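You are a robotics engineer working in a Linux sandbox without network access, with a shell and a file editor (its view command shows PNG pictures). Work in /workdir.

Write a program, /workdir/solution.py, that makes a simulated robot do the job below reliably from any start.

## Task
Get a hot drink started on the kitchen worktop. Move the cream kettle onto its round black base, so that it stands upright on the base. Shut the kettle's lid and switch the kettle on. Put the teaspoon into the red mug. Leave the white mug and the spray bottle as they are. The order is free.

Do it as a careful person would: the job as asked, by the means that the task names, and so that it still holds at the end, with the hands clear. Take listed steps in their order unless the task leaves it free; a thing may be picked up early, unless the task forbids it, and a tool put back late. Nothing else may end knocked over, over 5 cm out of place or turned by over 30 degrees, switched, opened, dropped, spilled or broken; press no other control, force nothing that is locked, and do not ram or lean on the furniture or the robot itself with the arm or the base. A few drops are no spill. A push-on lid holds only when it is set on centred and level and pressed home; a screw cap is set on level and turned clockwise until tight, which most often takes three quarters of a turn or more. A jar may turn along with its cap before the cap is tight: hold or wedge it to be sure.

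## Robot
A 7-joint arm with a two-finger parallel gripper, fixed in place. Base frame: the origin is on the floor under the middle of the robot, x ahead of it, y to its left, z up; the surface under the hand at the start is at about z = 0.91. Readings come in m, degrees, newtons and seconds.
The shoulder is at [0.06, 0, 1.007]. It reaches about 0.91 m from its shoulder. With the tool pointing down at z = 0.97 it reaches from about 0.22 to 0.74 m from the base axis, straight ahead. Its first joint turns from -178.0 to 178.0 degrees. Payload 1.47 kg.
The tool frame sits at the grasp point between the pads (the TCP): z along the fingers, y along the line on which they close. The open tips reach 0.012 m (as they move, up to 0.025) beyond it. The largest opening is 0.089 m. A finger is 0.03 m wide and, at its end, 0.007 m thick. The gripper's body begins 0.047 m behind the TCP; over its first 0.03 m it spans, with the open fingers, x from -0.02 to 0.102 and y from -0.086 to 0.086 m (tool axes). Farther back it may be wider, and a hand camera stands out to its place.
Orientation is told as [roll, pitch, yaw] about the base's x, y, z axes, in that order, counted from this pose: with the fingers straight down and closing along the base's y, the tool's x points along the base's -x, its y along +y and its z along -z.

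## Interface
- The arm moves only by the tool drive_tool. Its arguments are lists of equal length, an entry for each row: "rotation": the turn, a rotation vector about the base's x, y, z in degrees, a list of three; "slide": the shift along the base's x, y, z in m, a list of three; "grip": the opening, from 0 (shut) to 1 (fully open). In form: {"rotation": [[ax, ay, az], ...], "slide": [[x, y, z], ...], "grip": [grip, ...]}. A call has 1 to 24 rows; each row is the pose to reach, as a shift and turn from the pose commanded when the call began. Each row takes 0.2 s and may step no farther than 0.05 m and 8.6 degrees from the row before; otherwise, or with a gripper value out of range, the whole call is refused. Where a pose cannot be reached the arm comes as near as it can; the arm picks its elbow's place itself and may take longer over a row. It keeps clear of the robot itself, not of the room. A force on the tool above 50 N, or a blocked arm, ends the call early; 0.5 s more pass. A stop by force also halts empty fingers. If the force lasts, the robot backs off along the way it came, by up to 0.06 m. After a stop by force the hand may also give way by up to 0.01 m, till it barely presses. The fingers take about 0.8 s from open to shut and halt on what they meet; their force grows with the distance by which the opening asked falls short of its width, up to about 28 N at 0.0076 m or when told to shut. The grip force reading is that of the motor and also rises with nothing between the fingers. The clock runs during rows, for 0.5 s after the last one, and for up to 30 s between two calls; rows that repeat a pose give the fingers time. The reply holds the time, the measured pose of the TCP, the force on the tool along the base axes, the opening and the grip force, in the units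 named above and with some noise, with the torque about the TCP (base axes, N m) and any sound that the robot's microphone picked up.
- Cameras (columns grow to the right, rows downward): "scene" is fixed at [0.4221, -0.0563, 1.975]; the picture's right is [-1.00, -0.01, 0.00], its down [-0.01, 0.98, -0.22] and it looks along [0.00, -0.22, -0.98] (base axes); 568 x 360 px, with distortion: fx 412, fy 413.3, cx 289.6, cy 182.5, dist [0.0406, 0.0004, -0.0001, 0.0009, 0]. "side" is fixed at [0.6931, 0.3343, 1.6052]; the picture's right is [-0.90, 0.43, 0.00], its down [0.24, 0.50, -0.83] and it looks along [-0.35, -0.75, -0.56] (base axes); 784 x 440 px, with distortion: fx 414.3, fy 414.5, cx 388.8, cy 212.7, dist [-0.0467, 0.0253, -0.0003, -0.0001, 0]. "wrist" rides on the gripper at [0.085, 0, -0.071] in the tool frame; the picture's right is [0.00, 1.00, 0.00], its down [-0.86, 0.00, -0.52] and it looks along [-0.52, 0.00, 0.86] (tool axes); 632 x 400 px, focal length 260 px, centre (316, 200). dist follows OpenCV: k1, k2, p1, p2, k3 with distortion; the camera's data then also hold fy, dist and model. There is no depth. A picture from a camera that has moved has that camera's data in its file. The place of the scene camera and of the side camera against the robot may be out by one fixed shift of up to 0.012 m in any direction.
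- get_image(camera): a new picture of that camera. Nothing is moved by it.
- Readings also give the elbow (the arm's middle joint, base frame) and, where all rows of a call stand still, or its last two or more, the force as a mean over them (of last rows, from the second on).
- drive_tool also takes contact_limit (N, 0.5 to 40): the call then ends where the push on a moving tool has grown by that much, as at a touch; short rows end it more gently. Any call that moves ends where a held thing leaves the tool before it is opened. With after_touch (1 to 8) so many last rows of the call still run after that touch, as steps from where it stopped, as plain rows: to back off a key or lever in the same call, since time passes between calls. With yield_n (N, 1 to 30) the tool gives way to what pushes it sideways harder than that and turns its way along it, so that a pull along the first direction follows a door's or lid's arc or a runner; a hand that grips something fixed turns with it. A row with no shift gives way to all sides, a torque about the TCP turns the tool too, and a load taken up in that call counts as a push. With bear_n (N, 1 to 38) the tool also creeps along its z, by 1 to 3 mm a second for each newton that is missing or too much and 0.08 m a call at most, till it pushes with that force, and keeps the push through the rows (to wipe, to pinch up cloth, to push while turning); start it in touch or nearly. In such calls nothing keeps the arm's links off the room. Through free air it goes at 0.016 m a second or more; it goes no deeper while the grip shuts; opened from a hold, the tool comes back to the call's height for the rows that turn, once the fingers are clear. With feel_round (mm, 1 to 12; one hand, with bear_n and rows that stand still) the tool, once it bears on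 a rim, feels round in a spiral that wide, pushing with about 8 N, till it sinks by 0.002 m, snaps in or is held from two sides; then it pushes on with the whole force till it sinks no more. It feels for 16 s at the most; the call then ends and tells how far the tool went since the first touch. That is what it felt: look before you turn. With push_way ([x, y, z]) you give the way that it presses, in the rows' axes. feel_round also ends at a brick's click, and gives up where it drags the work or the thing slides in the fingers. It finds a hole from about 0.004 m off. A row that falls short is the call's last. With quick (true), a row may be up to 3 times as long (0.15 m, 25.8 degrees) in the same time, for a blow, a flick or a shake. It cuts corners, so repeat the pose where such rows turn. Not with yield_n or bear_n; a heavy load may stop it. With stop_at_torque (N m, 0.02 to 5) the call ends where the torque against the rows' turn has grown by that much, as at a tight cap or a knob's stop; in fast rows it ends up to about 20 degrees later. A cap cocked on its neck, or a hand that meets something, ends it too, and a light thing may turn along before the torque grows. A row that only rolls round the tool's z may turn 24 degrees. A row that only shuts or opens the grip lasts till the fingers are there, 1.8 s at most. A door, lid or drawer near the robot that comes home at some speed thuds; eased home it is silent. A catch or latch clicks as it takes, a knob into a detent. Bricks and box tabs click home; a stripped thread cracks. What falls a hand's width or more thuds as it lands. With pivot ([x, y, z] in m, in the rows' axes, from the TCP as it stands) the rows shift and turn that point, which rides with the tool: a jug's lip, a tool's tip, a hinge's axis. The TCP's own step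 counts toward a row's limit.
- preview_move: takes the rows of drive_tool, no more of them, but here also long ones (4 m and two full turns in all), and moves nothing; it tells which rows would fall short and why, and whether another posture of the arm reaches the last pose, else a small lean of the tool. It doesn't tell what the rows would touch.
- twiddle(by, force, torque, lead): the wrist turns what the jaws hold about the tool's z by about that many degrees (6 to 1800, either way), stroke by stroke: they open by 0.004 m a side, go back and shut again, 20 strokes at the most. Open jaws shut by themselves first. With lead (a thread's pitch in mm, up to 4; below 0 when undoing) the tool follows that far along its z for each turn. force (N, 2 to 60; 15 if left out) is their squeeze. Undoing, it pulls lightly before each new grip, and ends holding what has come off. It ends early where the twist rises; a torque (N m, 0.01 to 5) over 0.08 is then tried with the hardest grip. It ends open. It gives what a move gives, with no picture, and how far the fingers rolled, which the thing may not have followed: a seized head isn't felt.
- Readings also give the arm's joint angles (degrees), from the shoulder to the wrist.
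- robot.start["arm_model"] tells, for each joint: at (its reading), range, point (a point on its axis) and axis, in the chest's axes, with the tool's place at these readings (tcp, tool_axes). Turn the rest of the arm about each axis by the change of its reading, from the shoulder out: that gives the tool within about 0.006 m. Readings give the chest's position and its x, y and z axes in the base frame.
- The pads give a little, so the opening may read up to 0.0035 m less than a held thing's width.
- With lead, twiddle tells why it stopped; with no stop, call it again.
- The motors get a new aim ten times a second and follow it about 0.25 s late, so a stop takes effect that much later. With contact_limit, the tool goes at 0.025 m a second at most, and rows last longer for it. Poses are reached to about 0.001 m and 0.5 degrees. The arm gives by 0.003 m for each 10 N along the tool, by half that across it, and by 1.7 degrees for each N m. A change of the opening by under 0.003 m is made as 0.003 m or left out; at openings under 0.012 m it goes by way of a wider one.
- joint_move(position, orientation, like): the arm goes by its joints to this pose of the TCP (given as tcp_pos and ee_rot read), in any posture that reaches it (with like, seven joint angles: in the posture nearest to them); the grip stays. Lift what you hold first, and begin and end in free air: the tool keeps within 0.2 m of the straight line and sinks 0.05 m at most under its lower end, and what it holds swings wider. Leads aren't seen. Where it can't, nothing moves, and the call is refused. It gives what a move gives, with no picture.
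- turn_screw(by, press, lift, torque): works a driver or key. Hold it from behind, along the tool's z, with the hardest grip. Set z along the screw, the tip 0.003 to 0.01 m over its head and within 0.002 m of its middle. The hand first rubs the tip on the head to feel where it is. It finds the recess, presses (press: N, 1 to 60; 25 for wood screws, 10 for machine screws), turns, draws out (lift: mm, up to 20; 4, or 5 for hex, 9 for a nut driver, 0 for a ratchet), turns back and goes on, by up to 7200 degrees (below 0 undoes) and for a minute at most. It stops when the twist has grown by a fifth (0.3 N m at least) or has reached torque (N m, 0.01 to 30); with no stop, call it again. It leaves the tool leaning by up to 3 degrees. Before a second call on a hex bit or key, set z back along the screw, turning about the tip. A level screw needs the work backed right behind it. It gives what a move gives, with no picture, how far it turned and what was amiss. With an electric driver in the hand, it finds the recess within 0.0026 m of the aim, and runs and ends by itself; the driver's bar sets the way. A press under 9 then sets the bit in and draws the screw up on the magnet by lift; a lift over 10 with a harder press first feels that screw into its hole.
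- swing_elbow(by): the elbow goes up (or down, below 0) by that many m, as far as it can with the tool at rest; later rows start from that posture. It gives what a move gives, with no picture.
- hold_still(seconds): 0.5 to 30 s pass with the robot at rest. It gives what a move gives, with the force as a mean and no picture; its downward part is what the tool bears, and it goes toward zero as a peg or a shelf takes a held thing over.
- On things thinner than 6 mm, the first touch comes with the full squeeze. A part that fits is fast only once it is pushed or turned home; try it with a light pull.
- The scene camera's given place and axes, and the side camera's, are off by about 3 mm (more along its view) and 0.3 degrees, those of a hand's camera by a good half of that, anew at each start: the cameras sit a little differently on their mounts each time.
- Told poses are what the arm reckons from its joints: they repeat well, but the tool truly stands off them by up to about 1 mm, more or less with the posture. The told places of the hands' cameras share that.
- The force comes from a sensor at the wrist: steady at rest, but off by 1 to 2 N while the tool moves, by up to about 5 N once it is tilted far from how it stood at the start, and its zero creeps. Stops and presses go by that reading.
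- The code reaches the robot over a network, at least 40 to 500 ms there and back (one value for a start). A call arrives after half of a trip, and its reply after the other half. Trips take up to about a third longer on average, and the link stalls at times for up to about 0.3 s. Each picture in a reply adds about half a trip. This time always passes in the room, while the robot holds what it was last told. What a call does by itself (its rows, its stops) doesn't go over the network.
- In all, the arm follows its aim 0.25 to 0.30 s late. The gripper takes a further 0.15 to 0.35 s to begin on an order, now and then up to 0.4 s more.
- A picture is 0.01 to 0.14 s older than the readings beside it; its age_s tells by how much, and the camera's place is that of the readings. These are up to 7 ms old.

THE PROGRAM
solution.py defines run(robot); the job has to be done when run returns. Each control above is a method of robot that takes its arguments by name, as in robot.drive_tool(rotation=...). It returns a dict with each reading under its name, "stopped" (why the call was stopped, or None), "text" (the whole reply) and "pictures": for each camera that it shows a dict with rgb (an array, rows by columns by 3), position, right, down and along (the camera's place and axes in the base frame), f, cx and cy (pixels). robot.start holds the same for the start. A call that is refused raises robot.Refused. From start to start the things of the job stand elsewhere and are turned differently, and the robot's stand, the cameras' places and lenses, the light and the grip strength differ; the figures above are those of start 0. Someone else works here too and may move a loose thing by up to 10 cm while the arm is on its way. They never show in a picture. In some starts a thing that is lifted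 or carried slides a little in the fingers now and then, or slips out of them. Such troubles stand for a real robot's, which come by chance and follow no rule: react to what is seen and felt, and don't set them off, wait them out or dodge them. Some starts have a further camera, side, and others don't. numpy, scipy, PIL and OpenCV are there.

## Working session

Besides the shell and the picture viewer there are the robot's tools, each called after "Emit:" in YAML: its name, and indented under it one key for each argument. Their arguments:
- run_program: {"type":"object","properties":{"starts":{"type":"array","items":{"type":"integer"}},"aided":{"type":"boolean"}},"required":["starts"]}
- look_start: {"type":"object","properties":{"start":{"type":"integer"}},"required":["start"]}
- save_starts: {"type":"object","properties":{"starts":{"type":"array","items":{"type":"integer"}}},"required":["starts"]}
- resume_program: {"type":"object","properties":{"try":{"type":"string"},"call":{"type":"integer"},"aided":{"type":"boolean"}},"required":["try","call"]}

Start 0 reads:
time_s: 0.0
tcp_pos: [0.2282, -0.2246, 1.3239]
ee_rot: [0.0, 0.0, 0.0]
ft_force: [0.0, 0.0, 0.0]
ft_torque: [0.0, 0.0, 0.0]
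gripper_width: 0.0887
grasp_force: 0.0
joint angles: [-53.4, -14.7, 0.1, 67.9, 0.0, 126.7, 126.7]
elbow: [0.0459, 0.019, 1.3039]
chest position: [0.0, -0.0, 1.0069]
chest axes: [[1.0, 0.0002, 0.0], [-0.0002, 1.0, 0.0], [0.0, 0.0, 1.0]]
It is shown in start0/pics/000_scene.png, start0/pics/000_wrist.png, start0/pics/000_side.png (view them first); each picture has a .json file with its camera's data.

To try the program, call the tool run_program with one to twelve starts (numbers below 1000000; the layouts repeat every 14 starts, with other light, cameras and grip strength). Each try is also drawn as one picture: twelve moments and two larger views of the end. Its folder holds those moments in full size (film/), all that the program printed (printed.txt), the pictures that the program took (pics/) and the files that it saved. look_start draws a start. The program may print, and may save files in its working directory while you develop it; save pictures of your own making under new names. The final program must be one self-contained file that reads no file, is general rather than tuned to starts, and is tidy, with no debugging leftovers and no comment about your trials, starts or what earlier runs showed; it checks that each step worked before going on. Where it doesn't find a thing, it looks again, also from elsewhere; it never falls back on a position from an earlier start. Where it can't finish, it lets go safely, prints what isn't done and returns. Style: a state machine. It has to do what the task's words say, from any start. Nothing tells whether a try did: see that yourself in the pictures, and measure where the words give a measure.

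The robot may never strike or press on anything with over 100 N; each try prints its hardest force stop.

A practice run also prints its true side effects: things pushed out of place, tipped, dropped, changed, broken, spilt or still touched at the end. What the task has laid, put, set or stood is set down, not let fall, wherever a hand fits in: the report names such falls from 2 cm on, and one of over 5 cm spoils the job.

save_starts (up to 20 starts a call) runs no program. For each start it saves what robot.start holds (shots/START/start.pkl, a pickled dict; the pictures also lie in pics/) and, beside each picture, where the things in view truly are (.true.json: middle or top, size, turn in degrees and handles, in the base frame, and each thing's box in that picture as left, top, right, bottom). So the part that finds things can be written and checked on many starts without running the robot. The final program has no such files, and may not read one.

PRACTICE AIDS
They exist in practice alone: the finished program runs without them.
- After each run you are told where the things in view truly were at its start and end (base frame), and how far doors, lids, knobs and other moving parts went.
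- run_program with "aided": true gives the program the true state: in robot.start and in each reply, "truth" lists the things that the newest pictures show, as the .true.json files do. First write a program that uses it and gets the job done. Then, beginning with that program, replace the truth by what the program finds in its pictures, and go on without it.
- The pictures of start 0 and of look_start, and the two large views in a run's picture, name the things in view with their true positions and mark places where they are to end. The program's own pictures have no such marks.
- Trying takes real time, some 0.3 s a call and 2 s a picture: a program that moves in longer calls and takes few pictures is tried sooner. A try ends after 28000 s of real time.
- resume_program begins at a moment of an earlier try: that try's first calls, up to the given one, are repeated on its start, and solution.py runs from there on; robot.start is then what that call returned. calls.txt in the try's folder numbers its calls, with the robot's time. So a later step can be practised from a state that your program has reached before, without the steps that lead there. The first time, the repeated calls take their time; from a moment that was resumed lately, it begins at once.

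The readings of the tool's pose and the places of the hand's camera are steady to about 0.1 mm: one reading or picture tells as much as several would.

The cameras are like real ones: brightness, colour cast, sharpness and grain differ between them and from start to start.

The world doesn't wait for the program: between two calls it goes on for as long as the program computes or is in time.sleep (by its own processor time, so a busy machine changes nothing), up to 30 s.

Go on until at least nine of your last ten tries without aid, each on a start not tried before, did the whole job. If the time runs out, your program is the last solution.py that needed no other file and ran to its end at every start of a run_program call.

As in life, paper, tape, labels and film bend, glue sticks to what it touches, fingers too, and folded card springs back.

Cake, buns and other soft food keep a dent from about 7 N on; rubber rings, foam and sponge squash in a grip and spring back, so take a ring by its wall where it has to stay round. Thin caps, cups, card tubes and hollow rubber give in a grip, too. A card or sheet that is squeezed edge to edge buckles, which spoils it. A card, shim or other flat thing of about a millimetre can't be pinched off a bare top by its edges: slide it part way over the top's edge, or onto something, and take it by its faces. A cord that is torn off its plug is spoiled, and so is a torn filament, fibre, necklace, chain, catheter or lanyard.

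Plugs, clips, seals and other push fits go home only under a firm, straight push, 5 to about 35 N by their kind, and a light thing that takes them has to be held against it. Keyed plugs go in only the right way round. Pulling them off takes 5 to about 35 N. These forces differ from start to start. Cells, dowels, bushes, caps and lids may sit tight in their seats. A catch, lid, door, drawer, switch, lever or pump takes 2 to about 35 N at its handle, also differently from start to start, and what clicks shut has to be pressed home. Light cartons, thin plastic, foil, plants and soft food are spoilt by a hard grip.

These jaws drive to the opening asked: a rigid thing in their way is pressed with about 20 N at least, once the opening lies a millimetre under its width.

```bash
cd /workdir; ls -laR . | head -50; cat start0/pics/*.json; nproc; free -g; python3 -V
```

```text
.:
total 16
drwxr-xr-x  4 agent agent 4096 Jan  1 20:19 .
drwxr-xr-x 22 root  root  4096 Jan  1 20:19 ..
drwxr-xr-x  2 agent agent 4096 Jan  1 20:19 pics
drwxr-xr-x  3 agent agent 4096 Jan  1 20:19 start0

./pics:
total 8
drwxr-xr-x 2 agent agent 4096 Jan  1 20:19 .
drwxr-xr-x 4 agent agent 4096 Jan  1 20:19 ..

./start0:
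total 12
drwxr-xr-x 3 agent agent 4096 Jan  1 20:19 .
drwxr-xr-x 4 agent agent 4096 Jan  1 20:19 ..
drwxr-xr-x 2 agent agent 4096 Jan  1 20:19 pics

./start0/pics:
total 1228
drwxr-xr-x 2 agent agent   4096 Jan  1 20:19 .
drwxr-xr-x 3 agent agent   4096 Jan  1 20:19 ..
-rw-r--r-- 1 agent agent    276 Jan  1  1970 000_scene.json
-rw-r--r-- 1 agent agent 292420 Jan  1  1970 000_scene.png
-rw-r--r-- 1 agent agent    278 Jan  1  1970 000_side.json
-rw-r--r-- 1 agent agent 540881 Jan  1  1970 000_side.png
-rw-r--r-- 1 agent agent    196 Jan  1  1970 000_wrist.json
-rw-r--r-- 1 agent agent 395841 Jan  1  1970 000_wrist.png
{"position": [0.4221, -0.0563, 1.975], "right": [-0.9999, -0.011, 0.0], "down": [-0.0107, 0.9758, -0.2183], "along": [0.0024, -0.2183, -0.9759], "f": 412.0, "cx": 289.6, "cy": 182.5, "fy": 413.3, "dist": [0.0406, 0.0004, -0.0001, 0.0009, 0], "model": "radial", "age_s": 0.033}{"position": [0.6931, 0.3343, 1.6052], "right": [-0.9045, 0.4265, 0.0], "down": [0.2379, 0.5046, -0.8299], "along": [-0.3539, -0.7507, -0.5579], "f": 414.3, "cx": 388.8, "cy": 212.7, "fy": 414.5, "dist": [-0.0467, 0.0253, -0.0003, -0.0001, 0], "model": "radial", "age_s": 0.037}{"position": [0.1426, -0.2255, 1.3927], "right": [-0.0014, 1.0, 0.0002], "down": [0.8559, 0.0011, 0.5172], "along": [0.5171, 0.0008, -0.8559], "f": 260.0, "cx": 316.0, "cy": 200.0, "age_s": 0.026}2
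               total        used        free      shared  buff/cache   available
Mem:               3           0           3           0           0           3
Swap:              0           0           0
Python 3.13.15
```

View /workdir/start0/pics/000_scene.png

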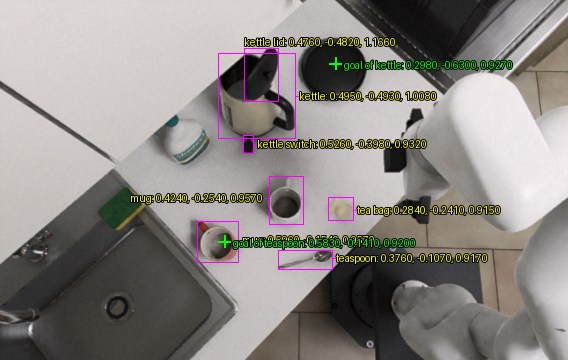

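View /workdir/start0/pics/000_wrist.png

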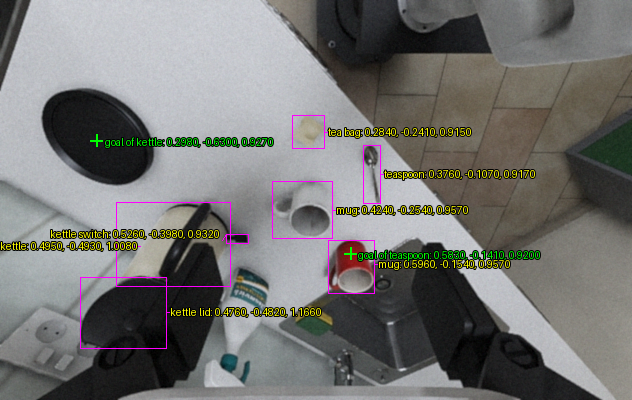

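View /workdir/start0/pics/000_side.png

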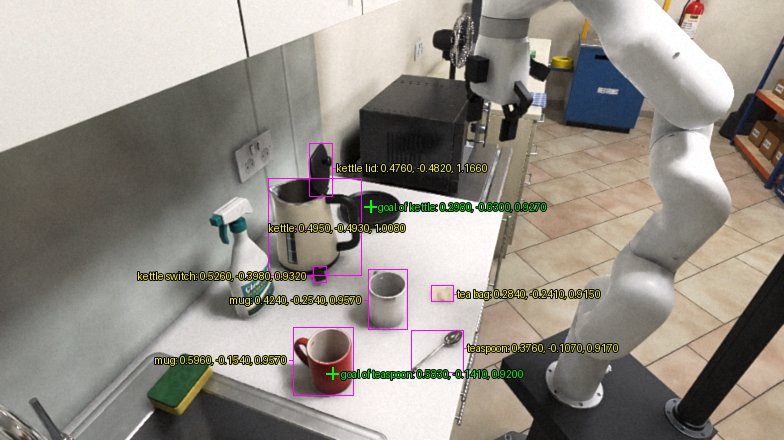

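Emit:
save_starts:
  starts: [0,1,2,3,4,5,6,7,8,9,10,11,12,13]

```text
shots/0: start.pkl, pics/000_scene.true.json, pics/000_wrist.true.json, pics/000_side.true.json
shots/1: start.pkl, pics/000_scene.true.json, pics/000_wrist.true.json, pics/000_side.true.json
shots/2: start.pkl, pics/000_scene.true.json, pics/000_wrist.true.json, pics/000_side.true.json
shots/3: start.pkl, pics/000_scene.true.json, pics/000_wrist.true.json, pics/000_side.true.json
shots/4: start.pkl, pics/000_scene.true.json, pics/000_wrist.true.json, pics/000_side.true.json
shots/5: start.pkl, pics/000_scene.true.json, pics/000_wrist.true.json, pics/000_side.true.json
shots/6: start.pkl, pics/000_scene.true.json, pics/000_wrist.true.json, pics/000_side.true.json
shots/7: start.pkl, pics/000_scene.true.json, pics/000_wrist.true.json, pics/000_side.true.json
shots/8: start.pkl, pics/000_scene.true.json, pics/000_wrist.true.json, pics/000_side.true.json
shots/9: start.pkl, pics/000_scene.true.json, pics/000_wrist.true.json, pics/000_side.true.json
shots/10: start.pkl, pics/000_scene.true.json, pics/000_wrist.true.json, pics/000_side.true.json
shots/11: start.pkl, pics/000_scene.true.json, pics/000_wrist.true.json, pics/000_side.true.json
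shots/12: start.pkl, pics/000_scene.true.json, pics/000_wrist.true.json, pics/000_side.true.json
shots/13: start.pkl, pics/000_scene.true.json, pics/000_wrist.true.json, pics/000_side.true.json
```

```bash
cd /workdir; ls shots/0 shots/0/pics; cat shots/0/pics/000_scene.true.json; echo; python3 -c "
import pickle,pprint
s=pickle.load(open('shots/0/start.pkl','rb'))
for k,v in s.items():
    if k=='pictures':
        for c,p in v.items(): print(c,{a:(b if a!='rgb' else b.shape) for a,b in p.items()})
    else: print(k,':',v)
"
```

```text
shots/0:
pics
start.pkl

shots/0/pics:
000_scene.json
000_scene.png
000_scene.true.json
000_side.json
000_side.png
000_side.true.json
000_wrist.json
000_wrist.png
000_wrist.true.json
{"time_s": 0.0, "things": [{"name": "kettle", "centre": [0.495, -0.493, 1.008], "size": [0.219, 0.156, 0.196], "yaw": 148.0, "tilt": 0, "foot_top_z": [0.91, 1.106], "handles": [[0.416, -0.443, 1.023]], "box": [218, 53, 295, 138]}, {"name": "kettle base", "top": [0.298, -0.63, 0.927], "size": [0.02, 0.02], "yaw": -66.0}, {"name": "kettle lid", "centre": [0.476, -0.482, 1.166], "handles": [[0.459, -0.47, 1.186]], "moves": "turns", "axis": [-0.54, -0.84, 0.0], "pivot": [0.469, -0.477, 1.109], "now": 81.9, "shut_open": [0.0, 82.0], "box": [244, 48, 278, 101]}, {"name": "kettle switch", "centre": [0.526, -0.398, 0.932], "handles": [[0.527, -0.393, 0.936]], "moves": "turns", "axis": [-1.0, 0.05, 0.0], "pivot": [0.525, -0.438, 0.932], "now": -0.0, "shut_open": [0.0, 14.0], "box": [243, 135, 253, 153]}, {"name": "teaspoon", "centre": [0.376, -0.107, 0.917], "size": [0.14, 0.029, 0.014], "yaw": -165.0, "tilt": 0, "foot_top_z": [0.91, 0.924], "handles": [[0.395, -0.102, 0.917]], "box": [278, 250, 332, 269]}, {"name": "mug", "centre": [0.596, -0.154, 0.957], "size":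 [0.116, 0.078, 0.095], "yaw": -46.0, "tilt": 0, "foot_top_z": [0.91, 1.005], "handles": [[0.633, -0.192, 0.965]], "box": [197, 221, 238, 262]}, {"name": "tea bag", "centre": [0.284, -0.241, 0.915], "corners": [[0.292, -0.271, 0.918], [0.315, -0.238, 0.915], [0.274, -0.21, 0.917], [0.253, -0.244, 0.919]], "top_z": 0.919, "box": [328, 197, 353, 220]}, {"name": "mug", "centre": [0.424, -0.254, 0.957], "size": [0.116, 0.078, 0.095], "yaw": -95.0, "tilt": 0, "foot_top_z": [0.91, 1.005], "handles": [[0.42, -0.308, 0.965]], "box": [269, 176, 303, 224]}]}
stopped : None
text : time_s: 0.0
tcp_pos: [0.2282, -0.2246, 1.3239]
ee_rot: [0.0, 0.0, 0.0]
ft_force: [0.0, 0.0, 0.0]
ft_torque: [0.0, 0.0, 0.0]
gripper_width: 0.0887
grasp_force: 0.0
joint angles: [-53.4, -14.7, 0.1, 67.9, 0.0, 126.7, 126.7]
elbow: [0.0459, 0.019, 1.3039]
chest position: [0.0, -0.0, 1.0069]
chest axes: [[1.0, 0.0002, 0.0], [-0.0002, 1.0, 0.0], [0.0, 0.0, 1.0]]
time_s : 0.0
tcp_pos : [0.2282, -0.2246, 1.3239]
ee_rot : [0.0, 0.0, 0.0]
ft_force : [0.0, 0.0, 0.0]
ft_torque : [0.0, 0.0, 0.0]
gripper_width : 0.0887
grasp_force : 0.0
joint angles : [-53.4, -14.7, 0.1, 67.9, 0.0, 126.7, 126.7]
elbow : [0.0459, 0.019, 1.3039]
chest position : [0.0, -0.0, 1.0069]
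chest axes : [[1.0, 0.0002, 0.0], [-0.0002, 1.0, 0.0], [0.0, 0.0, 1.0]]
scene {'position': array([ 0.4221, -0.0563,  1.975 ]), 'right': array([-0.9999, -0.011 ,  0.    ]), 'down': array([-0.0107,  0.9758, -0.2183]), 'along': array([ 0.0024, -0.2183, -0.9759]), 'f': 412.0, 'cx': 289.6, 'cy': 182.5, 'fy': 413.3, 'dist': array([ 0.0406,  0.0004, -0.0001,  0.0009,  0.    ]), 'model': 'radial', 'age_s': 0.033, 'rgb': (360, 568, 3)}
wrist {'position': array([ 0.1426, -0.2255,  1.3927]), 'right': array([-1.4e-03,  1.0e+00,  2.0e-04]), 'down': array([0.8559, 0.0011, 0.5172]), 'along': array([ 5.171e-01,  8.000e-04, -8.559e-01]), 'f': 260.0, 'cx': 316.0, 'cy': 200.0, 'age_s': 0.026, 'rgb': (400, 632, 3)}
side {'position': array([0.6931, 0.3343, 1.6052]), 'right': array([-0.9045,  0.4265,  0.    ]), 'down': array([ 0.2379,  0.5046, -0.8299]), 'along': array([-0.3539, -0.7507, -0.5579]), 'f': 414.3, 'cx': 388.8, 'cy': 212.7, 'fy': 414.5, 'dist': array([-0.0467,  0.0253, -0.0003, -0.0001,  0.    ]), 'model': 'radial', 'age_s': 0.037, 'rgb': (440, 784, 3)}
arm_model : {'at': [-53.4, -14.66, 0.12, 67.92, 0.04, 126.73, 126.7], 'range': [[-175.0, 175.0], [-116.0, 118.0], [-175.0, 175.0], [-3.0, 181.0], [-175.0, 175.0], [-95.0, 178.0], [-175.0, 175.0]], 'point': [[0.06, 0.0, 0.0], [0.06, 0.0, 0.0], [0.0158, 0.0595, 0.2835], [0.0462, 0.0188, 0.2967], [0.1827, -0.164, 0.5637], [0.1827, -0.164, 0.5637], [0.2281, -0.2249, 0.4667]], 'axis': [[0.0, 0.0, 1.0], [0.8029, 0.5962, 0.0], [-0.1509, 0.2032, 0.9674], [0.8016, 0.5978, -0.0005], [0.4794, -0.6422, 0.5981], [0.8014, 0.5982, 0.0], [0.0, 0.0, -1.0]], 'slides': [False, False, False, False, False, False, False], 'tcp': [0.2281, -0.2249, 0.3169], 'tool_axes': [[-1.0, -0.0007, 0.0], [-0.0007, 1.0, 0.0], [0.0, 0.0, -1.0]]}
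```

```bash
cd /workdir; python3 -c "
import pickle,json,glob
for i in range(14):
    s=pickle.load(open(f'shots/{i}/start.pkl','rb'))
    print('==',i,s['tcp_pos'],s['ee_rot'],[ (c,p['rgb'].shape,p['position'],round(p['f'])) for c,p in s['pictures'].items()])
    seen={}
    for f in glob.glob(f'shots/{i}/pics/*.true.json'):
        d=json.load(open(f))
        for t in (d if isinstance(d,list) else d.get('things',d)):
            t=dict(t); t.pop('box',None); t.pop('picture_box',None)
            seen[json.dumps(t)]=1
    for k in seen: print('  ',k)
" | head -150
```

```text
== 0 [0.2282, -0.2246, 1.3239] [0.0, 0.0, 0.0] [('scene', (360, 568, 3), array([ 0.4221, -0.0563,  1.975 ]), 412), ('wrist', (400, 632, 3), array([ 0.1426, -0.2255,  1.3927]), 260), ('side', (440, 784, 3), array([0.6931, 0.3343, 1.6052]), 414)]
   {"name": "kettle", "centre": [0.495, -0.493, 1.008], "size": [0.219, 0.156, 0.196], "yaw": 148.0, "tilt": 0, "foot_top_z": [0.91, 1.106], "handles": [[0.416, -0.443, 1.023]]}
   {"name": "kettle base", "top": [0.298, -0.63, 0.927], "size": [0.02, 0.02], "yaw": -66.0}
   {"name": "kettle lid", "centre": [0.476, -0.482, 1.166], "handles": [[0.459, -0.47, 1.186]], "moves": "turns", "axis": [-0.54, -0.84, 0.0], "pivot": [0.469, -0.477, 1.109], "now": 81.9, "shut_open": [0.0, 82.0]}
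   {"name": "kettle switch", "centre": [0.526, -0.398, 0.932], "handles": [[0.527, -0.393, 0.936]], "moves": "turns", "axis": [-1.0, 0.05, 0.0], "pivot": [0.525, -0.438, 0.932], "now": -0.0, "shut_open": [0.0, 14.0]}
   {"name": "teaspoon", "centre": [0.376, -0.107, 0.917], "size": [0.14, 0.029, 0.014], "yaw": -165.0, "tilt": 0, "foot_top_z": [0.91, 0.924], "handles": [[0.395, -0.102, 0.917]]}
   {"name": "mug", "centre": [0.596, -0.154, 0.957], "size": [0.116, 0.078, 0.095], "yaw": -46.0, "tilt": 0, "foot_top_z": [0.91, 1.005], "handles": [[0.633, -0.192, 0.965]]}
   {"name": "tea bag", "centre": [0.284, -0.241, 0.915], "corners": [[0.292, -0.271, 0.918], [0.315, -0.238, 0.915], [0.274, -0.21, 0.917], [0.253, -0.244, 0.919]], "top_z": 0.919}
   {"name": "mug", "centre": [0.424, -0.254, 0.957], "size": [0.116, 0.078, 0.095], "yaw": -95.0, "tilt": 0, "foot_top_z": [0.91, 1.005], "handles": [[0.42, -0.308, 0.965]]}
== 1 [0.3039, -0.1006, 1.2975] [-0.1, -0.2, 0.0] [('scene', (360, 568, 3), array([0.7358, 0.3477, 1.7954]), 334), ('wrist', (400, 632, 3), array([ 0.218 , -0.101 ,  1.3662]), 260), ('side', (440, 784, 3), array([0.4204, 0.9267, 2.3006]), 578)]
   {"name": "kettle", "centre": [0.631, -0.515, 1.008], "size": [0.219, 0.156, 0.196], "yaw": -128.0, "tilt": 0, "foot_top_z": [0.91, 1.106], "handles": [[0.573, -0.589, 1.023]]}
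   {"name": "kettle base", "top": [0.279, -0.492, 0.927], "size": [0.02, 0.02], "yaw": -59.0}
   {"name": "kettle lid", "centre": [0.618, -0.532, 1.166], "handles": [[0.604, -0.548, 1.186]], "moves": "turns", "axis": [0.79, -0.61, 0.0], "pivot": [0.612, -0.538, 1.109], "now": 81.9, "shut_open": [0.0, 82.0]}
   {"name": "kettle switch", "centre": [0.54, -0.474, 0.932], "handles": [[0.535, -0.474, 0.936]], "moves": "turns", "axis": [-0.14, -0.99, 0.0], "pivot": [0.578, -0.48, 0.932], "now": -0.0, "shut_open": [0.0, 14.0]}
   {"name": "teaspoon", "centre": [0.561, 0.031, 0.917], "size": [0.14, 0.029, 0.014], "yaw": 59.0, "tilt": 0, "foot_top_z": [0.91, 0.924], "handles": [[0.552, 0.015, 0.917]]}
   {"name": "mug", "centre": [0.667, -0.225, 0.957], "size": [0.116, 0.078, 0.095], "yaw": 174.0, "tilt": 0, "foot_top_z": [0.91, 1.005], "handles": [[0.614, -0.219, 0.965]]}
   {"name": "tea bag", "centre": [0.354, -0.17, 0.915], "corners": [[0.363, -0.2, 0.918], [0.386, -0.168, 0.915], [0.345, -0.14, 0.917], [0.323, -0.173, 0.919]], "top_z": 0.919}
   {"name": "mug", "centre": [0.495, -0.184, 0.957], "size": [0.116, 0.078, 0.095], "yaw": -95.0, "tilt": 0, "foot_top_z": [0.91, 1.005], "handles": [[0.49, -0.237, 0.965]]}
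== 2 [0.2896, 0.1374, 1.2966] [0.0, -0.1, 0.0] [('scene', (360, 568, 3), array([ 0.319 , -0.1466,  2.0017]), 478), ('wrist', (400, 632, 3), array([0.2039, 0.1364, 1.3655]), 260), ('side', (440, 784, 3), array([ 0.0315, -0.8468,  1.8672]), 578)]
   {"name": "kettle", "centre": [0.598, -0.056, 1.008], "size": [0.219, 0.156, 0.196], "yaw": 5.0, "tilt": 0, "foot_top_z": [0.91, 1.106], "handles": [[0.691, -0.048, 1.023]]}
   {"name": "kettle base", "top": [0.643, -0.263, 0.927], "size": [0.02, 0.02], "yaw": -169.0}
   {"name": "kettle lid", "centre": [0.62, -0.054, 1.166], "handles": [[0.641, -0.053, 1.186]], "moves": "turns", "axis": [-0.09, 1.0, 0.0], "pivot": [0.628, -0.054, 1.109], "now": 81.9, "shut_open": [0.0, 82.0]}
   {"name": "kettle switch", "centre": [0.631, -0.15, 0.932], "handles": [[0.634, -0.154, 0.936]], "moves": "turns", "axis": [0.82, 0.57, 0.0], "pivot": [0.608, -0.118, 0.932], "now": -0.0, "shut_open": [0.0, 14.0]}
   {"name": "teaspoon", "centre": [0.41, 0.289, 0.917], "size": [0.14, 0.029, 0.014], "yaw": 179.0, "tilt": 0, "foot_top_z": [0.91, 0.924], "handles": [[0.429, 0.289, 0.917]]}
   {"name": "mug", "centre": [0.657, 0.275, 0.957], "size": [0.116, 0.078, 0.095], "yaw": -110.0, "tilt": 0, "foot_top_z": [0.91, 1.005], "handles": [[0.638, 0.225, 0.965]]}
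   {"name": "mug", "centre": [0.48, 0.17, 0.957], "size": [0.116, 0.078, 0.095], "yaw": -50.0, "tilt": 0, "foot_top_z": [0.91, 1.005], "handles": [[0.514, 0.129, 0.965]]}
   {"name": "tea bag", "centre": [0.371, 0.08, 0.915], "corners": [[0.398, 0.065, 0.918], [0.391, 0.104, 0.915], [0.343, 0.095, 0.917], [0.351, 0.056, 0.919]], "top_z": 0.919}
== 3 [0.1914, -0.2565, 1.2968] [-0.1, -0.2, 0.1] [('scene', (360, 568, 3), array([ 0.1051, -0.2477,  2.0276]), 443), ('wrist', (400, 632, 3), array([ 0.1045, -0.257 ,  1.3652]), 260), ('side', (440, 784, 3), array([0.745 , 0.6274, 1.9594]), 578)]
   {"name": "kettle", "centre": [0.566, -0.491, 1.008], "size": [0.219, 0.156, 0.196], "yaw": -141.0, "tilt": 0, "foot_top_z": [0.91, 1.106], "handles": [[0.493, -0.55, 1.023]]}
   {"name": "kettle base", "top": [0.208, -0.574, 0.927], "size": [0.02, 0.02], "yaw": -15.0}
   {"name": "kettle lid", "centre": [0.549, -0.505, 1.166], "handles": [[0.533, -0.518, 1.186]], "moves": "turns", "axis": [0.63, -0.78, 0.0], "pivot": [0.543, -0.51, 1.109], "now": 81.9, "shut_open": [0.0, 82.0]}
   {"name": "kettle switch", "centre": [0.487, -0.431, 0.932], "handles": [[0.482, -0.429, 0.936]], "moves": "turns", "axis": [-0.36, -0.93, 0.0], "pivot": [0.523, -0.445, 0.932], "now": -0.0, "shut_open": [0.0, 14.0]}
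   {"name": "teaspoon", "centre": [0.598, -0.143, 0.917], "size": [0.14, 0.029, 0.014], "yaw": -5.0, "tilt": 0, "foot_top_z": [0.91, 0.924], "handles": [[0.578, -0.142, 0.917]]}
   {"name": "mug", "centre": [0.531, 0.024, 0.957], "size": [0.116, 0.078, 0.095], "yaw": 138.0, "tilt": 0, "foot_top_z": [0.91, 1.005], "handles": [[0.491, 0.06, 0.965]]}
   {"name": "tea bag", "centre": [0.319, -0.205, 0.915], "corners": [[0.328, -0.236, 0.918], [0.351, -0.203, 0.915], [0.31, -0.175, 0.917], [0.288, -0.208, 0.919]], "top_z": 0.919}
   {"name": "mug", "centre": [0.46, -0.219, 0.957], "size": [0.116, 0.078, 0.095], "yaw": -95.0, "tilt": 0, "foot_top_z": [0.91, 1.005], "handles": [[0.455, -0.273, 0.965]]}
== 4 [0.3002, 0.1119, 1.2968] [0.0, 0.0, -0.1] [('scene', (360, 568, 3), array([0.3001, 0.3715, 1.973 ]), 368), ('wrist', (400, 632, 3), array([0.2147, 0.1112, 1.3657]), 260), ('side', (440, 784, 3), array([ 0.6011, -0.5726,  1.6679]), 431)]
   {"name": "kettle", "centre": [0.647, -0.044, 1.008], "size": [0.219, 0.156, 0.196], "yaw": 101.0, "tilt": 0, "foot_top_z": [0.91, 1.106], "handles": [[0.63, 0.048, 1.023]]}
   {"name": "kettle base", "top": [0.391, -0.188, 0.927], "size": [0.02, 0.02], "yaw": 123.0}
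   {"name": "kettle lid", "centre": [0.643, -0.023, 1.166], "handles": [[0.639, -0.002, 1.186]], "moves": "turns", "axis": [-0.98, -0.18, 0.0], "pivot": [0.642, -0.015, 1.109], "now": 81.9, "shut_open": [0.0, 82.0]}
   {"name": "kettle switch", "centre": [0.738, -0.003, 0.932], "handles": [[0.742, 0.0, 0.936]], "moves": "turns", "axis": [-0.65, 0.76, 0.0], "pivot": [0.708, -0.028, 0.932], "now": -0.0, "shut_open": [0.0, 14.0]}
   {"name": "teaspoon", "centre": [0.311, 0.226, 0.917], "size": [0.14, 0.029, 0.014], "yaw": 87.0, "tilt": 0, "foot_top_z": [0.91, 0.924], "handles": [[0.31, 0.207, 0.917]]}
   {"name": "mug", "centre": [0.402, 0.368, 0.957], "size": [0.116, 0.078, 0.095], "yaw": -3.0, "tilt": 0, "foot_top_z": [0.91, 1.005], "handles": [[0.456, 0.366, 0.965]]}
   {"name": "tea bag", "centre": [0.371, 0.08, 0.915], "corners": [[0.398, 0.065, 0.918], [0.391, 0.104, 0.915], [0.343, 0.095, 0.917], [0.351, 0.056, 0.919]], "top_z": 0.919}
   {"name": "mug", "centre": [0.48, 0.17, 0.957], "size": [0.116, 0.078, 0.095], "yaw": -50.0, "tilt": 0, "foot_top_z": [0.91, 1.005], "handles": [[0.514, 0.129, 0.965]]}
== 5 [0.3198, 0.0193, 1.2957] [-0.1, 0.1, 0.0] [('scene', (360, 568, 3), array([ 0.289 , -0.3647,  2.0801]), 478), ('wrist', (400, 632, 3), array([0.234 , 0.0188, 1.3652]), 260), ('side', (440, 784, 3), array([0.7345, 0.349 , 1.7161]), 454)]
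   {"name": "kettle", "centre": [0.508, -0.482, 1.008], "size": [0.219, 0.156, 0.196], "yaw": -135.0, "tilt": 0, "foot_top_z": [0.91, 1.106], "handles": [[0.442, -0.548, 1.023]]}
   {"name": "kettle base", "top": [0.334, -0.665, 0.927], "size": [0.02, 0.02], "yaw": -5.0}
   {"name": "kettle lid", "centre": [0.493, -0.498, 1.166], "handles": [[0.478, -0.512, 1.186]], "moves": "turns", "axis": [0.71, -0.71, 0.0], "pivot": [0.487, -0.503, 1.109], "now": 81.9, "shut_open": [0.0, 82.0]}
   {"name": "kettle switch", "centre": [0.423, -0.431, 0.932], "handles": [[0.418, -0.429, 0.936]], "moves": "turns", "axis": [-0.26, -0.97, 0.0], "pivot": [0.461, -0.441, 0.932], "now": -0.0, "shut_open": [0.0, 14.0]}
   {"name": "teaspoon", "centre": [0.489, -0.061, 0.917], "size": [0.14, 0.029, 0.014], "yaw": -92.0, "tilt": 0, "foot_top_z": [0.91, 0.924], "handles": [[0.49, -0.041, 0.917]]}
   {"name": "mug", "centre": [0.383, -0.177, 0.957], "size": [0.116, 0.078, 0.095], "yaw": 46.0, "tilt": 0, "foot_top_z": [0.91, 1.005], "handles": [[0.42, -0.138, 0.965]]}
== 6 [0.3141, 0.0628, 1.2968] [0.0, 0.0, 0.0] [('scene', (360, 568, 3), array([0.2595, 0.1198, 1.9457]), 454), ('wrist', (400, 632, 3), array([0.2284, 0.062 , 1.3657]), 260), ('side', (440, 784, 3), array([0.3384, 0.7653, 1.6223]), 487)]
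   {"name": "kettle", "centre": [0.707, -0.037, 1.008], "size": [0.219, 0.156, 0.196], "yaw": 177.0, "tilt": 0, "foot_top_z": [0.91, 1.106], "handles": [[0.613, -0.032, 1.023]]}
   {"name": "kettle base", "top": [0.383, -0.115, 0.927], "size": [0.02, 0.02], "yaw": 156.0}
   {"name": "kettle lid", "centre": [0.685, -0.037, 1.166], "handles": [[0.664, -0.035, 1.186]], "moves": "turns", "axis": [-0.06, -1.0, 0.0], "pivot": [0.677, -0.035, 1.109], "now": 81.9, "shut_open": [0.0, 82.0]}
   {"name": "kettle switch", "centre": [0.688, 0.061, 0.932], "handles": [[0.686, 0.065, 0.936]], "moves": "turns", "axis": [-0.9, -0.45, 0.0], "pivot": [0.706, 0.026, 0.932], "now": -0.0, "shut_open": [0.0, 14.0]}
   {"name": "teaspoon", "centre": [0.373, 0.146, 0.917], "size": [0.14, 0.029, 0.014], "yaw": 100.0, "tilt": 0, "foot_top_z": [0.91, 0.924], "handles": [[0.377, 0.127, 0.917]]}
   {"name": "mug", "centre": [0.517, 0.274, 0.957], "size": [0.116, 0.078, 0.095], "yaw": 120.0, "tilt": 0, "foot_top_z": [0.91, 1.005], "handles": [[0.491, 0.321, 0.965]]}
   {"name": "mug", "centre": [0.48, 0.12, 0.957], "size": [0.116, 0.078, 0.095], "yaw": -50.0, "tilt": 0, "foot_top_z": [0.91, 1.005], "handles": [[0.514, 0.079, 0.965]]}
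   {"name": "tea bag", "centre": [0.371, 0.03, 0.915], "corners": [[0.398, 0.015, 0.917], [0.391, 0.054, 0.913], [0.343, 0.045, 0.917], [0.351, 0.006, 0.92]], "top_z": 0.92}
   {"name": "kettle base", "centre": [0.383, -0.115, 0.921], "size": [0.179, 0.179, 0.023], "yaw": 156.0, "tilt": 0, "foot_top_z": [0.91, 0.933]}
== 7 [0.0587, -0.3149, 1.2969] [-0.2, 0.0, -0.1] [('scene', (360, 568, 3), array([ 0.1316, -0.1656,  1.9402]), 478), ('wrist', (400, 632, 3), array([-0.027 , -0.3152,  1.366 ]), 260), ('side', (440, 784, 3), array([0.3803, 0.3998, 2.1008]), 578)]
   {"name": "kettle", "centre": [0.508, -0.411, 1.008], "size": [0.219, 0.156, 0.196], "yaw": -135.0, "tilt": 0, "foot_top_z": [0.91, 1.106], "handles": [[0.442, -0.477, 1.023]]}
   {"name": "kettle base", "top": [0.205, -0.519, 0.927], "size": [0.02, 0.02], "yaw": -110.0}
   {"name": "kettle lid", "centre": [0.493, -0.427, 1.166], "handles": [[0.478, -0.441, 1.186]], "moves": "turns", "axis": [0.71, -0.71, 0.0], "pivot": [0.487, -0.432, 1.109], "now": 81.9, "shut_open": [0.0, 82.0]}
   {"name": "kettle switch", "centre": [0.423, -0.36, 0.932], "handles": [[0.418, -0.358, 0.936]], "moves": "turns", "axis": [-0.26, -0.97, 0.0], "pivot": [0.461, -0.37, 0.932], "now": -0.0, "shut_open": [0.0, 14.0]}
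   {"name": "teaspoon", "centre": [0.368, -0.117, 0.917], "size": [0.14, 0.029, 0.014], "yaw": -165.0, "tilt": 0, "foot_top_z": [0.91, 0.924], "handles": [[0.386, -0.112, 0.917]]}
   {"name": "mug", "centre": [0.635, -0.252, 0.957], "size": [0.116, 0.078, 0.095], "yaw": -146.0, "tilt": 0, "foot_top_z": [0.91, 1.005], "handles": [[0.59, -0.282, 0.965]]}
== 8 [0.3204, -0.0103, 1.2966] [0.0, 0.0, 0.0] [('scene', (360, 568, 3), array([ 0.163 , -0.3496,  2.0187]), 478), ('wrist', (400, 632, 3), array([ 0.2348, -0.0111,  1.3655]), 260), ('side', (440, 784, 3), array([0.485 , 0.2678, 1.8915]), 437)]
   {"name": "kettle", "centre": [0.508, -0.411, 1.008], "size": [0.219, 0.156, 0.196], "yaw": -135.0, "tilt": 0, "foot_top_z": [0.91, 1.106], "handles": [[0.442, -0.477, 1.023]]}
   {"name": "kettle base", "top": [0.332, -0.59, 0.927], "size": [0.02, 0.02], "yaw": 42.0}
   {"name": "kettle lid", "centre": [0.493, -0.427, 1.166], "handles": [[0.478, -0.441, 1.186]], "moves": "turns", "axis": [0.71, -0.71, 0.0], "pivot": [0.487, -0.432, 1.109], "now": 81.9, "shut_open": [0.0, 82.0]}
   {"name": "kettle switch", "centre": [0.423, -0.36, 0.932], "handles": [[0.418, -0.358, 0.936]], "moves": "turns", "axis": [-0.26, -0.97, 0.0], "pivot": [0.461, -0.37, 0.932], "now": -0.0, "shut_open": [0.0, 14.0]}
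   {"name": "teaspoon", "centre": [0.494, 0.026, 0.917], "size": [0.14, 0.029, 0.014], "yaw": -105.0, "tilt": 0, "foot_top_z": [0.91, 0.924], "handles": [[0.499, 0.045, 0.917]]}
   {"name": "mug", "centre": [0.669, -0.221, 0.957], "size": [0.116, 0.078, 0.095], "yaw": 75.0, "tilt": 0, "foot_top_z": [0.91, 1.005], "handles": [[0.682, -0.169, 0.965]]}
   {"name": "mug", "centre": [0.46, -0.219, 0.957], "size": [0.116, 0.078, 0.095], "yaw": -95.0, "tilt": 0, "foot_top_z": [0.91, 1.005], "handles": [[0.455, -0.273, 0.965]]}
   {"name": "tea bag", "centre": [0.319, -0.205, 0.915], "corners": [[0.328, -0.236, 0.918], [0.351, -0.203, 0.915], [0.31, -0.175, 0.917], [0.288, -0.208, 0.919]], "top_z": 0.919}
== 9 [0.1316, -0.292, 1.3182] [0.0, 0.0, 0.0] [('scene', (360, 568, 3), array([ 0.3968, -0.2184,  2.0364]), 478), ('wrist', (400, 632, 3), array([ 0.0458, -0.2929,  1.3873]), 260), ('side', (440, 784, 3), array([0.6504, 0.4317, 1.6565]), 390)]
   {"name": "kettle", "centre": [0.544, -0.376, 1.008], "size": [0.219, 0.156, 0.196], "yaw": -135.0, "tilt": 0, "foot_top_z": [0.91, 1.106], "handles": [[0.477, -0.442, 1.023]]}
   {"name": "kettle base", "top": [0.369, -0.572, 0.927], "size": [0.02, 0.02], "yaw": -171.0}
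   {"name": "kettle lid", "centre": [0.529, -0.391, 1.166], "handles": [[0.513, -0.406, 1.186]], "moves": "turns", "axis": [0.71, -0.71, 0.0], "pivot": [0.522, -0.397, 1.109], "now": 81.9, "shut_open": [0.0, 82.0]}
   {"name": "kettle switch", "centre": [0.458, -0.324, 0.932], "handles": [[0.453, -0.323, 0.936]], "moves": "turns", "axis": [-0.26, -0.97, 0.0], "pivot": [0.496, -0.335, 0.932], "now": -0.0, "shut_open": [0.0, 14.0]}
   {"name": "teaspoon", "centre": [0.616, -0.03, 0.917], "size": [0.14, 0.029, 0.014], "yaw": -59.0, "tilt": 0, "foot_top_z": [0.91, 0.924], "handles": [[0.606, -0.014, 0.917]]}
   {"name": "mug", "centre": [0.677, -0.209, 0.957], "size": [0.116, 0.078, 0.095], "yaw": -130.0, "tilt": 0, "foot_top_z": [0.91, 1.005], "handles": [[0.643, -0.25, 0.965]]}
== 10 [0.0909, -0.3076, 1.3213] [0.1, 0.0, -0.1] [('scene', (360, 568, 3), array([ 3.5540e-01, -1.3000e-03,  2.0302e+00]), 321), ('wrist', (400, 632, 3), array([ 0.0054, -0.3084,  1.3902]), 260), ('side', (440, 784, 3), array([0.7855, 0.3963, 1.609 ]), 463)]
   {"name": "kettle", "centre": [0.417, -0.616, 1.008], "size": [0.219, 0.156, 0.196], "yaw": 144.0, "tilt": 0, "foot_top_z": [0.91, 1.106], "handles": [[0.342, -0.561, 1.023]]}
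   {"name": "kettle base", "top": [0.134, -0.46, 0.927], "size": [0.02, 0.02], "yaw": 46.0}
   {"name": "kettle lid", "centre": [0.4, -0.604, 1.166], "handles": [[0.383, -0.591, 1.186]], "moves": "turns", "axis": [-0.59, -0.81, 0.0], "pivot": [0.393, -0.598, 1.109], "now": 81.9, "shut_open": [0.0, 82.0]}
   {"name": "kettle switch", "centre": [0.455, -0.524, 0.932], "handles": [[0.456, -0.519, 0.936]], "moves": "turns", "axis": [-0.99, 0.11, 0.0], "pivot": [0.451, -0.563, 0.932], "now": -0.0, "shut_open": [0.0, 14.0]}
   {"name": "teaspoon", "centre": [0.359, -0.142, 0.917], "size": [0.14, 0.029, 0.014], "yaw": 41.0, "tilt": 0, "foot_top_z": [0.91, 0.924], "handles": [[0.344, -0.155, 0.917]]}
   {"name": "mug", "centre": [0.538, -0.057, 0.957], "size": [0.116, 0.078, 0.095], "yaw": -50.0, "tilt": 0, "foot_top_z": [0.91, 1.005], "handles": [[0.572, -0.099, 0.965]]}
   {"name": "kettle base", "centre": [0.134, -0.46, 0.921], "size": [0.179, 0.179, 0.023], "yaw": 46.0, "tilt": 0, "foot_top_z": [0.91, 0.933]}
== 11 [-0.1035, -0.3031, 1.2966] [0.0, 0.0, 0.0] [('scene', (360, 568, 3), array([0.899 , 0.2306, 2.003 ]), 450), ('wrist', (400, 632, 3), array([-0.189 , -0.3038,  1.3656]), 260), ('side', (440, 784, 3), array([-0.4325, -0.4166,  1.7834]), 513)]
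   {"name": "kettle", "centre": [0.235, -0.82, 1.008], "size": [0.219, 0.156, 0.196], "yaw": -167.0, "tilt": 0, "foot_top_z": [0.91, 1.106], "handles": [[0.144, -0.842, 1.023]]}
   {"name": "kettle base", "top": [0.077, -0.548, 0.927], "size": [0.02, 0.02], "yaw": -169.0}
   {"name": "kettle lid", "centre": [0.214, -0.826, 1.166], "handles": [[0.193, -0.83, 1.186]], "moves": "turns", "axis": [0.23, -0.97, 0.0], "pivot": [0.206, -0.827, 1.109], "now": 81.9, "shut_open": [0.0, 82.0]}
   {"name": "kettle switch", "centre": [0.189, -0.732, 0.932], "handles": [[0.186, -0.728, 0.936]], "moves": "turns", "axis": [-0.73, -0.69, 0.0], "pivot": [0.216, -0.76, 0.932], "now": -0.0, "shut_open": [0.0, 14.0]}
   {"name": "teaspoon", "centre": [0.596, -0.342, 0.917], "size": [0.14, 0.029, 0.014], "yaw": 78.0, "tilt": 0, "foot_top_z": [0.91, 0.924], "handles": [[0.592, -0.361, 0.917]]}
   {"name": "mug", "centre": [0.626, -0.577, 0.957], "size": [0.116, 0.078, 0.095], "yaw": 155.0, "tilt": 0, "foot_top_z": [0.91, 1.005], "handles": [[0.577, -0.554, 0.965]]}
   {"name": "microwave door", "centre": [-0.324, -0.458, 0.993], "handles": [[-0.469, -0.406, 0.993]], "moves": "turns", "axis": [0.0, 0.0, -1.0], "pivot": [-0.152, -0.444, 0.987], "now": 0.0, "shut_open": [0.0, 100.0]}
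== 12 [0.0765, -0.3111, 1.3229] [0.1, 0.0, 0.1] [('scene', (360, 568, 3), array([0.4893, 0.2607, 1.9375]), 346), ('wrist', (400, 632, 3), array([-0.0092, -0.312 ,  1.3921]), 260), ('side', (440, 784, 3), array([0.419 , 1.0951, 2.1312]), 578)]
   {"name": "kettle", "centre": [0.671, -0.484, 1.008], "size": [0.219, 0.156, 0.196], "yaw": -119.0, "tilt": 0, "foot_top_z": [0.91, 1.106], "handles": [[0.626, -0.567, 1.023]]}
   {"name": "kettle base", "top": [0.427, -0.631, 0.927], "size": [0.02, 0.02], "yaw": -16.0}
   {"name": "kettle lid", "centre": [0.661, -0.503, 1.166], "handles": [[0.651, -0.521, 1.186]], "moves": "turns", "axis": [0.88, -0.48, 0.0], "pivot": [0.657, -0.511, 1.109], "now": 81.3, "shut_open": [0.0, 82.0]}
   {"name": "kettle switch", "centre": [0.575, -0.459, 0.932], "handles": [[0.57, -0.459, 0.936]], "moves": "turns", "axis": [0.02, -1.0, 0.0], "pivot": [0.614, -0.458, 0.932], "now": 0.0, "shut_open": [0.0, 14.0]}
   {"name": "teaspoon", "centre": [0.552, 0.055, 0.917], "size": [0.14, 0.029, 0.014], "yaw": -176.0, "tilt": 0, "foot_top_z": [0.91, 0.924], "handles": [[0.572, 0.056, 0.917]]}
   {"name": "mug", "centre": [0.706, -0.102, 0.957], "size": [0.116, 0.078, 0.095], "yaw": 9.0, "tilt": 0, "foot_top_z": [0.91, 1.005], "handles": [[0.759, -0.094, 0.965]]}
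== 13 [0.2644, -0.181, 1.2969] [0.0, 0.0, 0.1] [('scene', (360, 568, 3), array([ 0.3389, -0.0955,  2.0738]), 478), ('wrist', (400, 632, 3), array([ 0.1786, -0.1816,  1.3656]), 260), ('side', (440, 784, 3), array([0.8881, 0.6353, 1.9477]), 578)]
   {"name": "kettle", "centre": [0.601, -0.412, 1.008], "size": [0.219, 0.156, 0.196], "yaw": 147.0, "tilt": 0, "foot_top_z": [0.91, 1.106], "handles": [[0.523, -0.36, 1.023]]}
   {"name": "kettle base", "top": [0.37, -0.641, 0.927], "size": [0.02, 0.02], "yaw": 180.0}
   {"name": "kettle lid", "centre": [0.583, -0.4, 1.166], "handles": [[0.565, -0.388, 1.186]], "moves": "turns", "axis": [-0.55, -0.84, 0.0], "pivot": [0.576, -0.395, 1.109], "now": 81.9, "shut_open": [0.0, 82.0]}
   {"name": "kettle switch", "centre": [0.634, -0.318, 0.932], "handles": [[0.634, -0.313, 0.936]], "moves": "turns", "axis": [-1.0, 0.06, 0.0], "pivot": [0.632, -0.357, 0.932], "now": -0.0, "shut_open": [0.0, 14.0]}
   {"name": "teaspoon", "centre": [0.544, 0.06, 0.917], "size": [0.14, 0.029, 0.014], "yaw": -47.0, "tilt": 0, "foot_top_z": [0.91, 0.924], "handles": [[0.531, 0.074, 0.917]]}
   {"name": "mug", "centre": [0.639, -0.088, 0.957], "size": [0.116, 0.078, 0.095], "yaw": -81.0, "tilt": 0, "foot_top_z": [0.91, 1.005], "handles": [[0.647, -0.141, 0.965]]}
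   {"name": "tea bag", "centre": [0.354, -0.17, 0.915], "corners": [[0.363, -0.2, 0.918], [0.386, -0.168, 0.915], [0.345, -0.14, 0.917], [0.323, -0.173, 0.919]], "top_z": 0.919}
   {"name": "mug", "centre": [0.495, -0.184, 0.957], "size": [0.116, 0.078, 0.095], "yaw": -95.0, "tilt": 0, "foot_top_z": [0.91, 1.005], "handles": [[0.49, -0.237, 0.965]]}
```

```bash
cd /workdir; mkdir -p v; cat > mont.py <<'E'
import sys,cv2,numpy as np
def mont(files,out,cols=2,w=None,labels=None):
    ims=[cv2.imread(f) if isinstance(f,str) else f for f in files]
    if w: ims=[cv2.resize(i,(w,int(i.shape[0]*w/i.shape[1])),interpolation=cv2.INTER_AREA if w<i.shape[1] else cv2.INTER_CUBIC) for i in ims]
    H=max(i.shape[0] for i in ims);W=max(i.shape[1] for i in ims)
    rows=-(-len(ims)//cols)
    M=np.zeros((rows*H,cols*W,3),np.uint8)
    for k,i in enumerate(ims):
        i=i.copy()
        if labels: cv2.putText(i,str(labels[k]),(4,16),0,0.55,(0,255,255),2)
        M[k//cols*H:k//cols*H+i.shape[0],k%cols*W:k%cols*W+i.shape[1]]=i
    cv2.imwrite(out,M)
if __name__=='__main__':
    mont(sys.argv[4:],sys.argv[1],int(sys.argv[2]),int(sys.argv[3]) or None,[f.split('/')[-1][:-4] for f in sys.argv[4:]])
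E
python3 -c "
from mont import mont
mont([f'shots/{i}/pics/000_scene.png' for i in range(14)],'v/scene.png',3,None,range(14))
mont([f'shots/{i}/pics/000_wrist.png' for i in range(14)],'v/wrist.png',3,None,range(14))
mont([f'shots/{i}/pics/000_side.png' for i in range(14)],'v/side.png',3,640,range(14))
"
```

```text
(no output)
```

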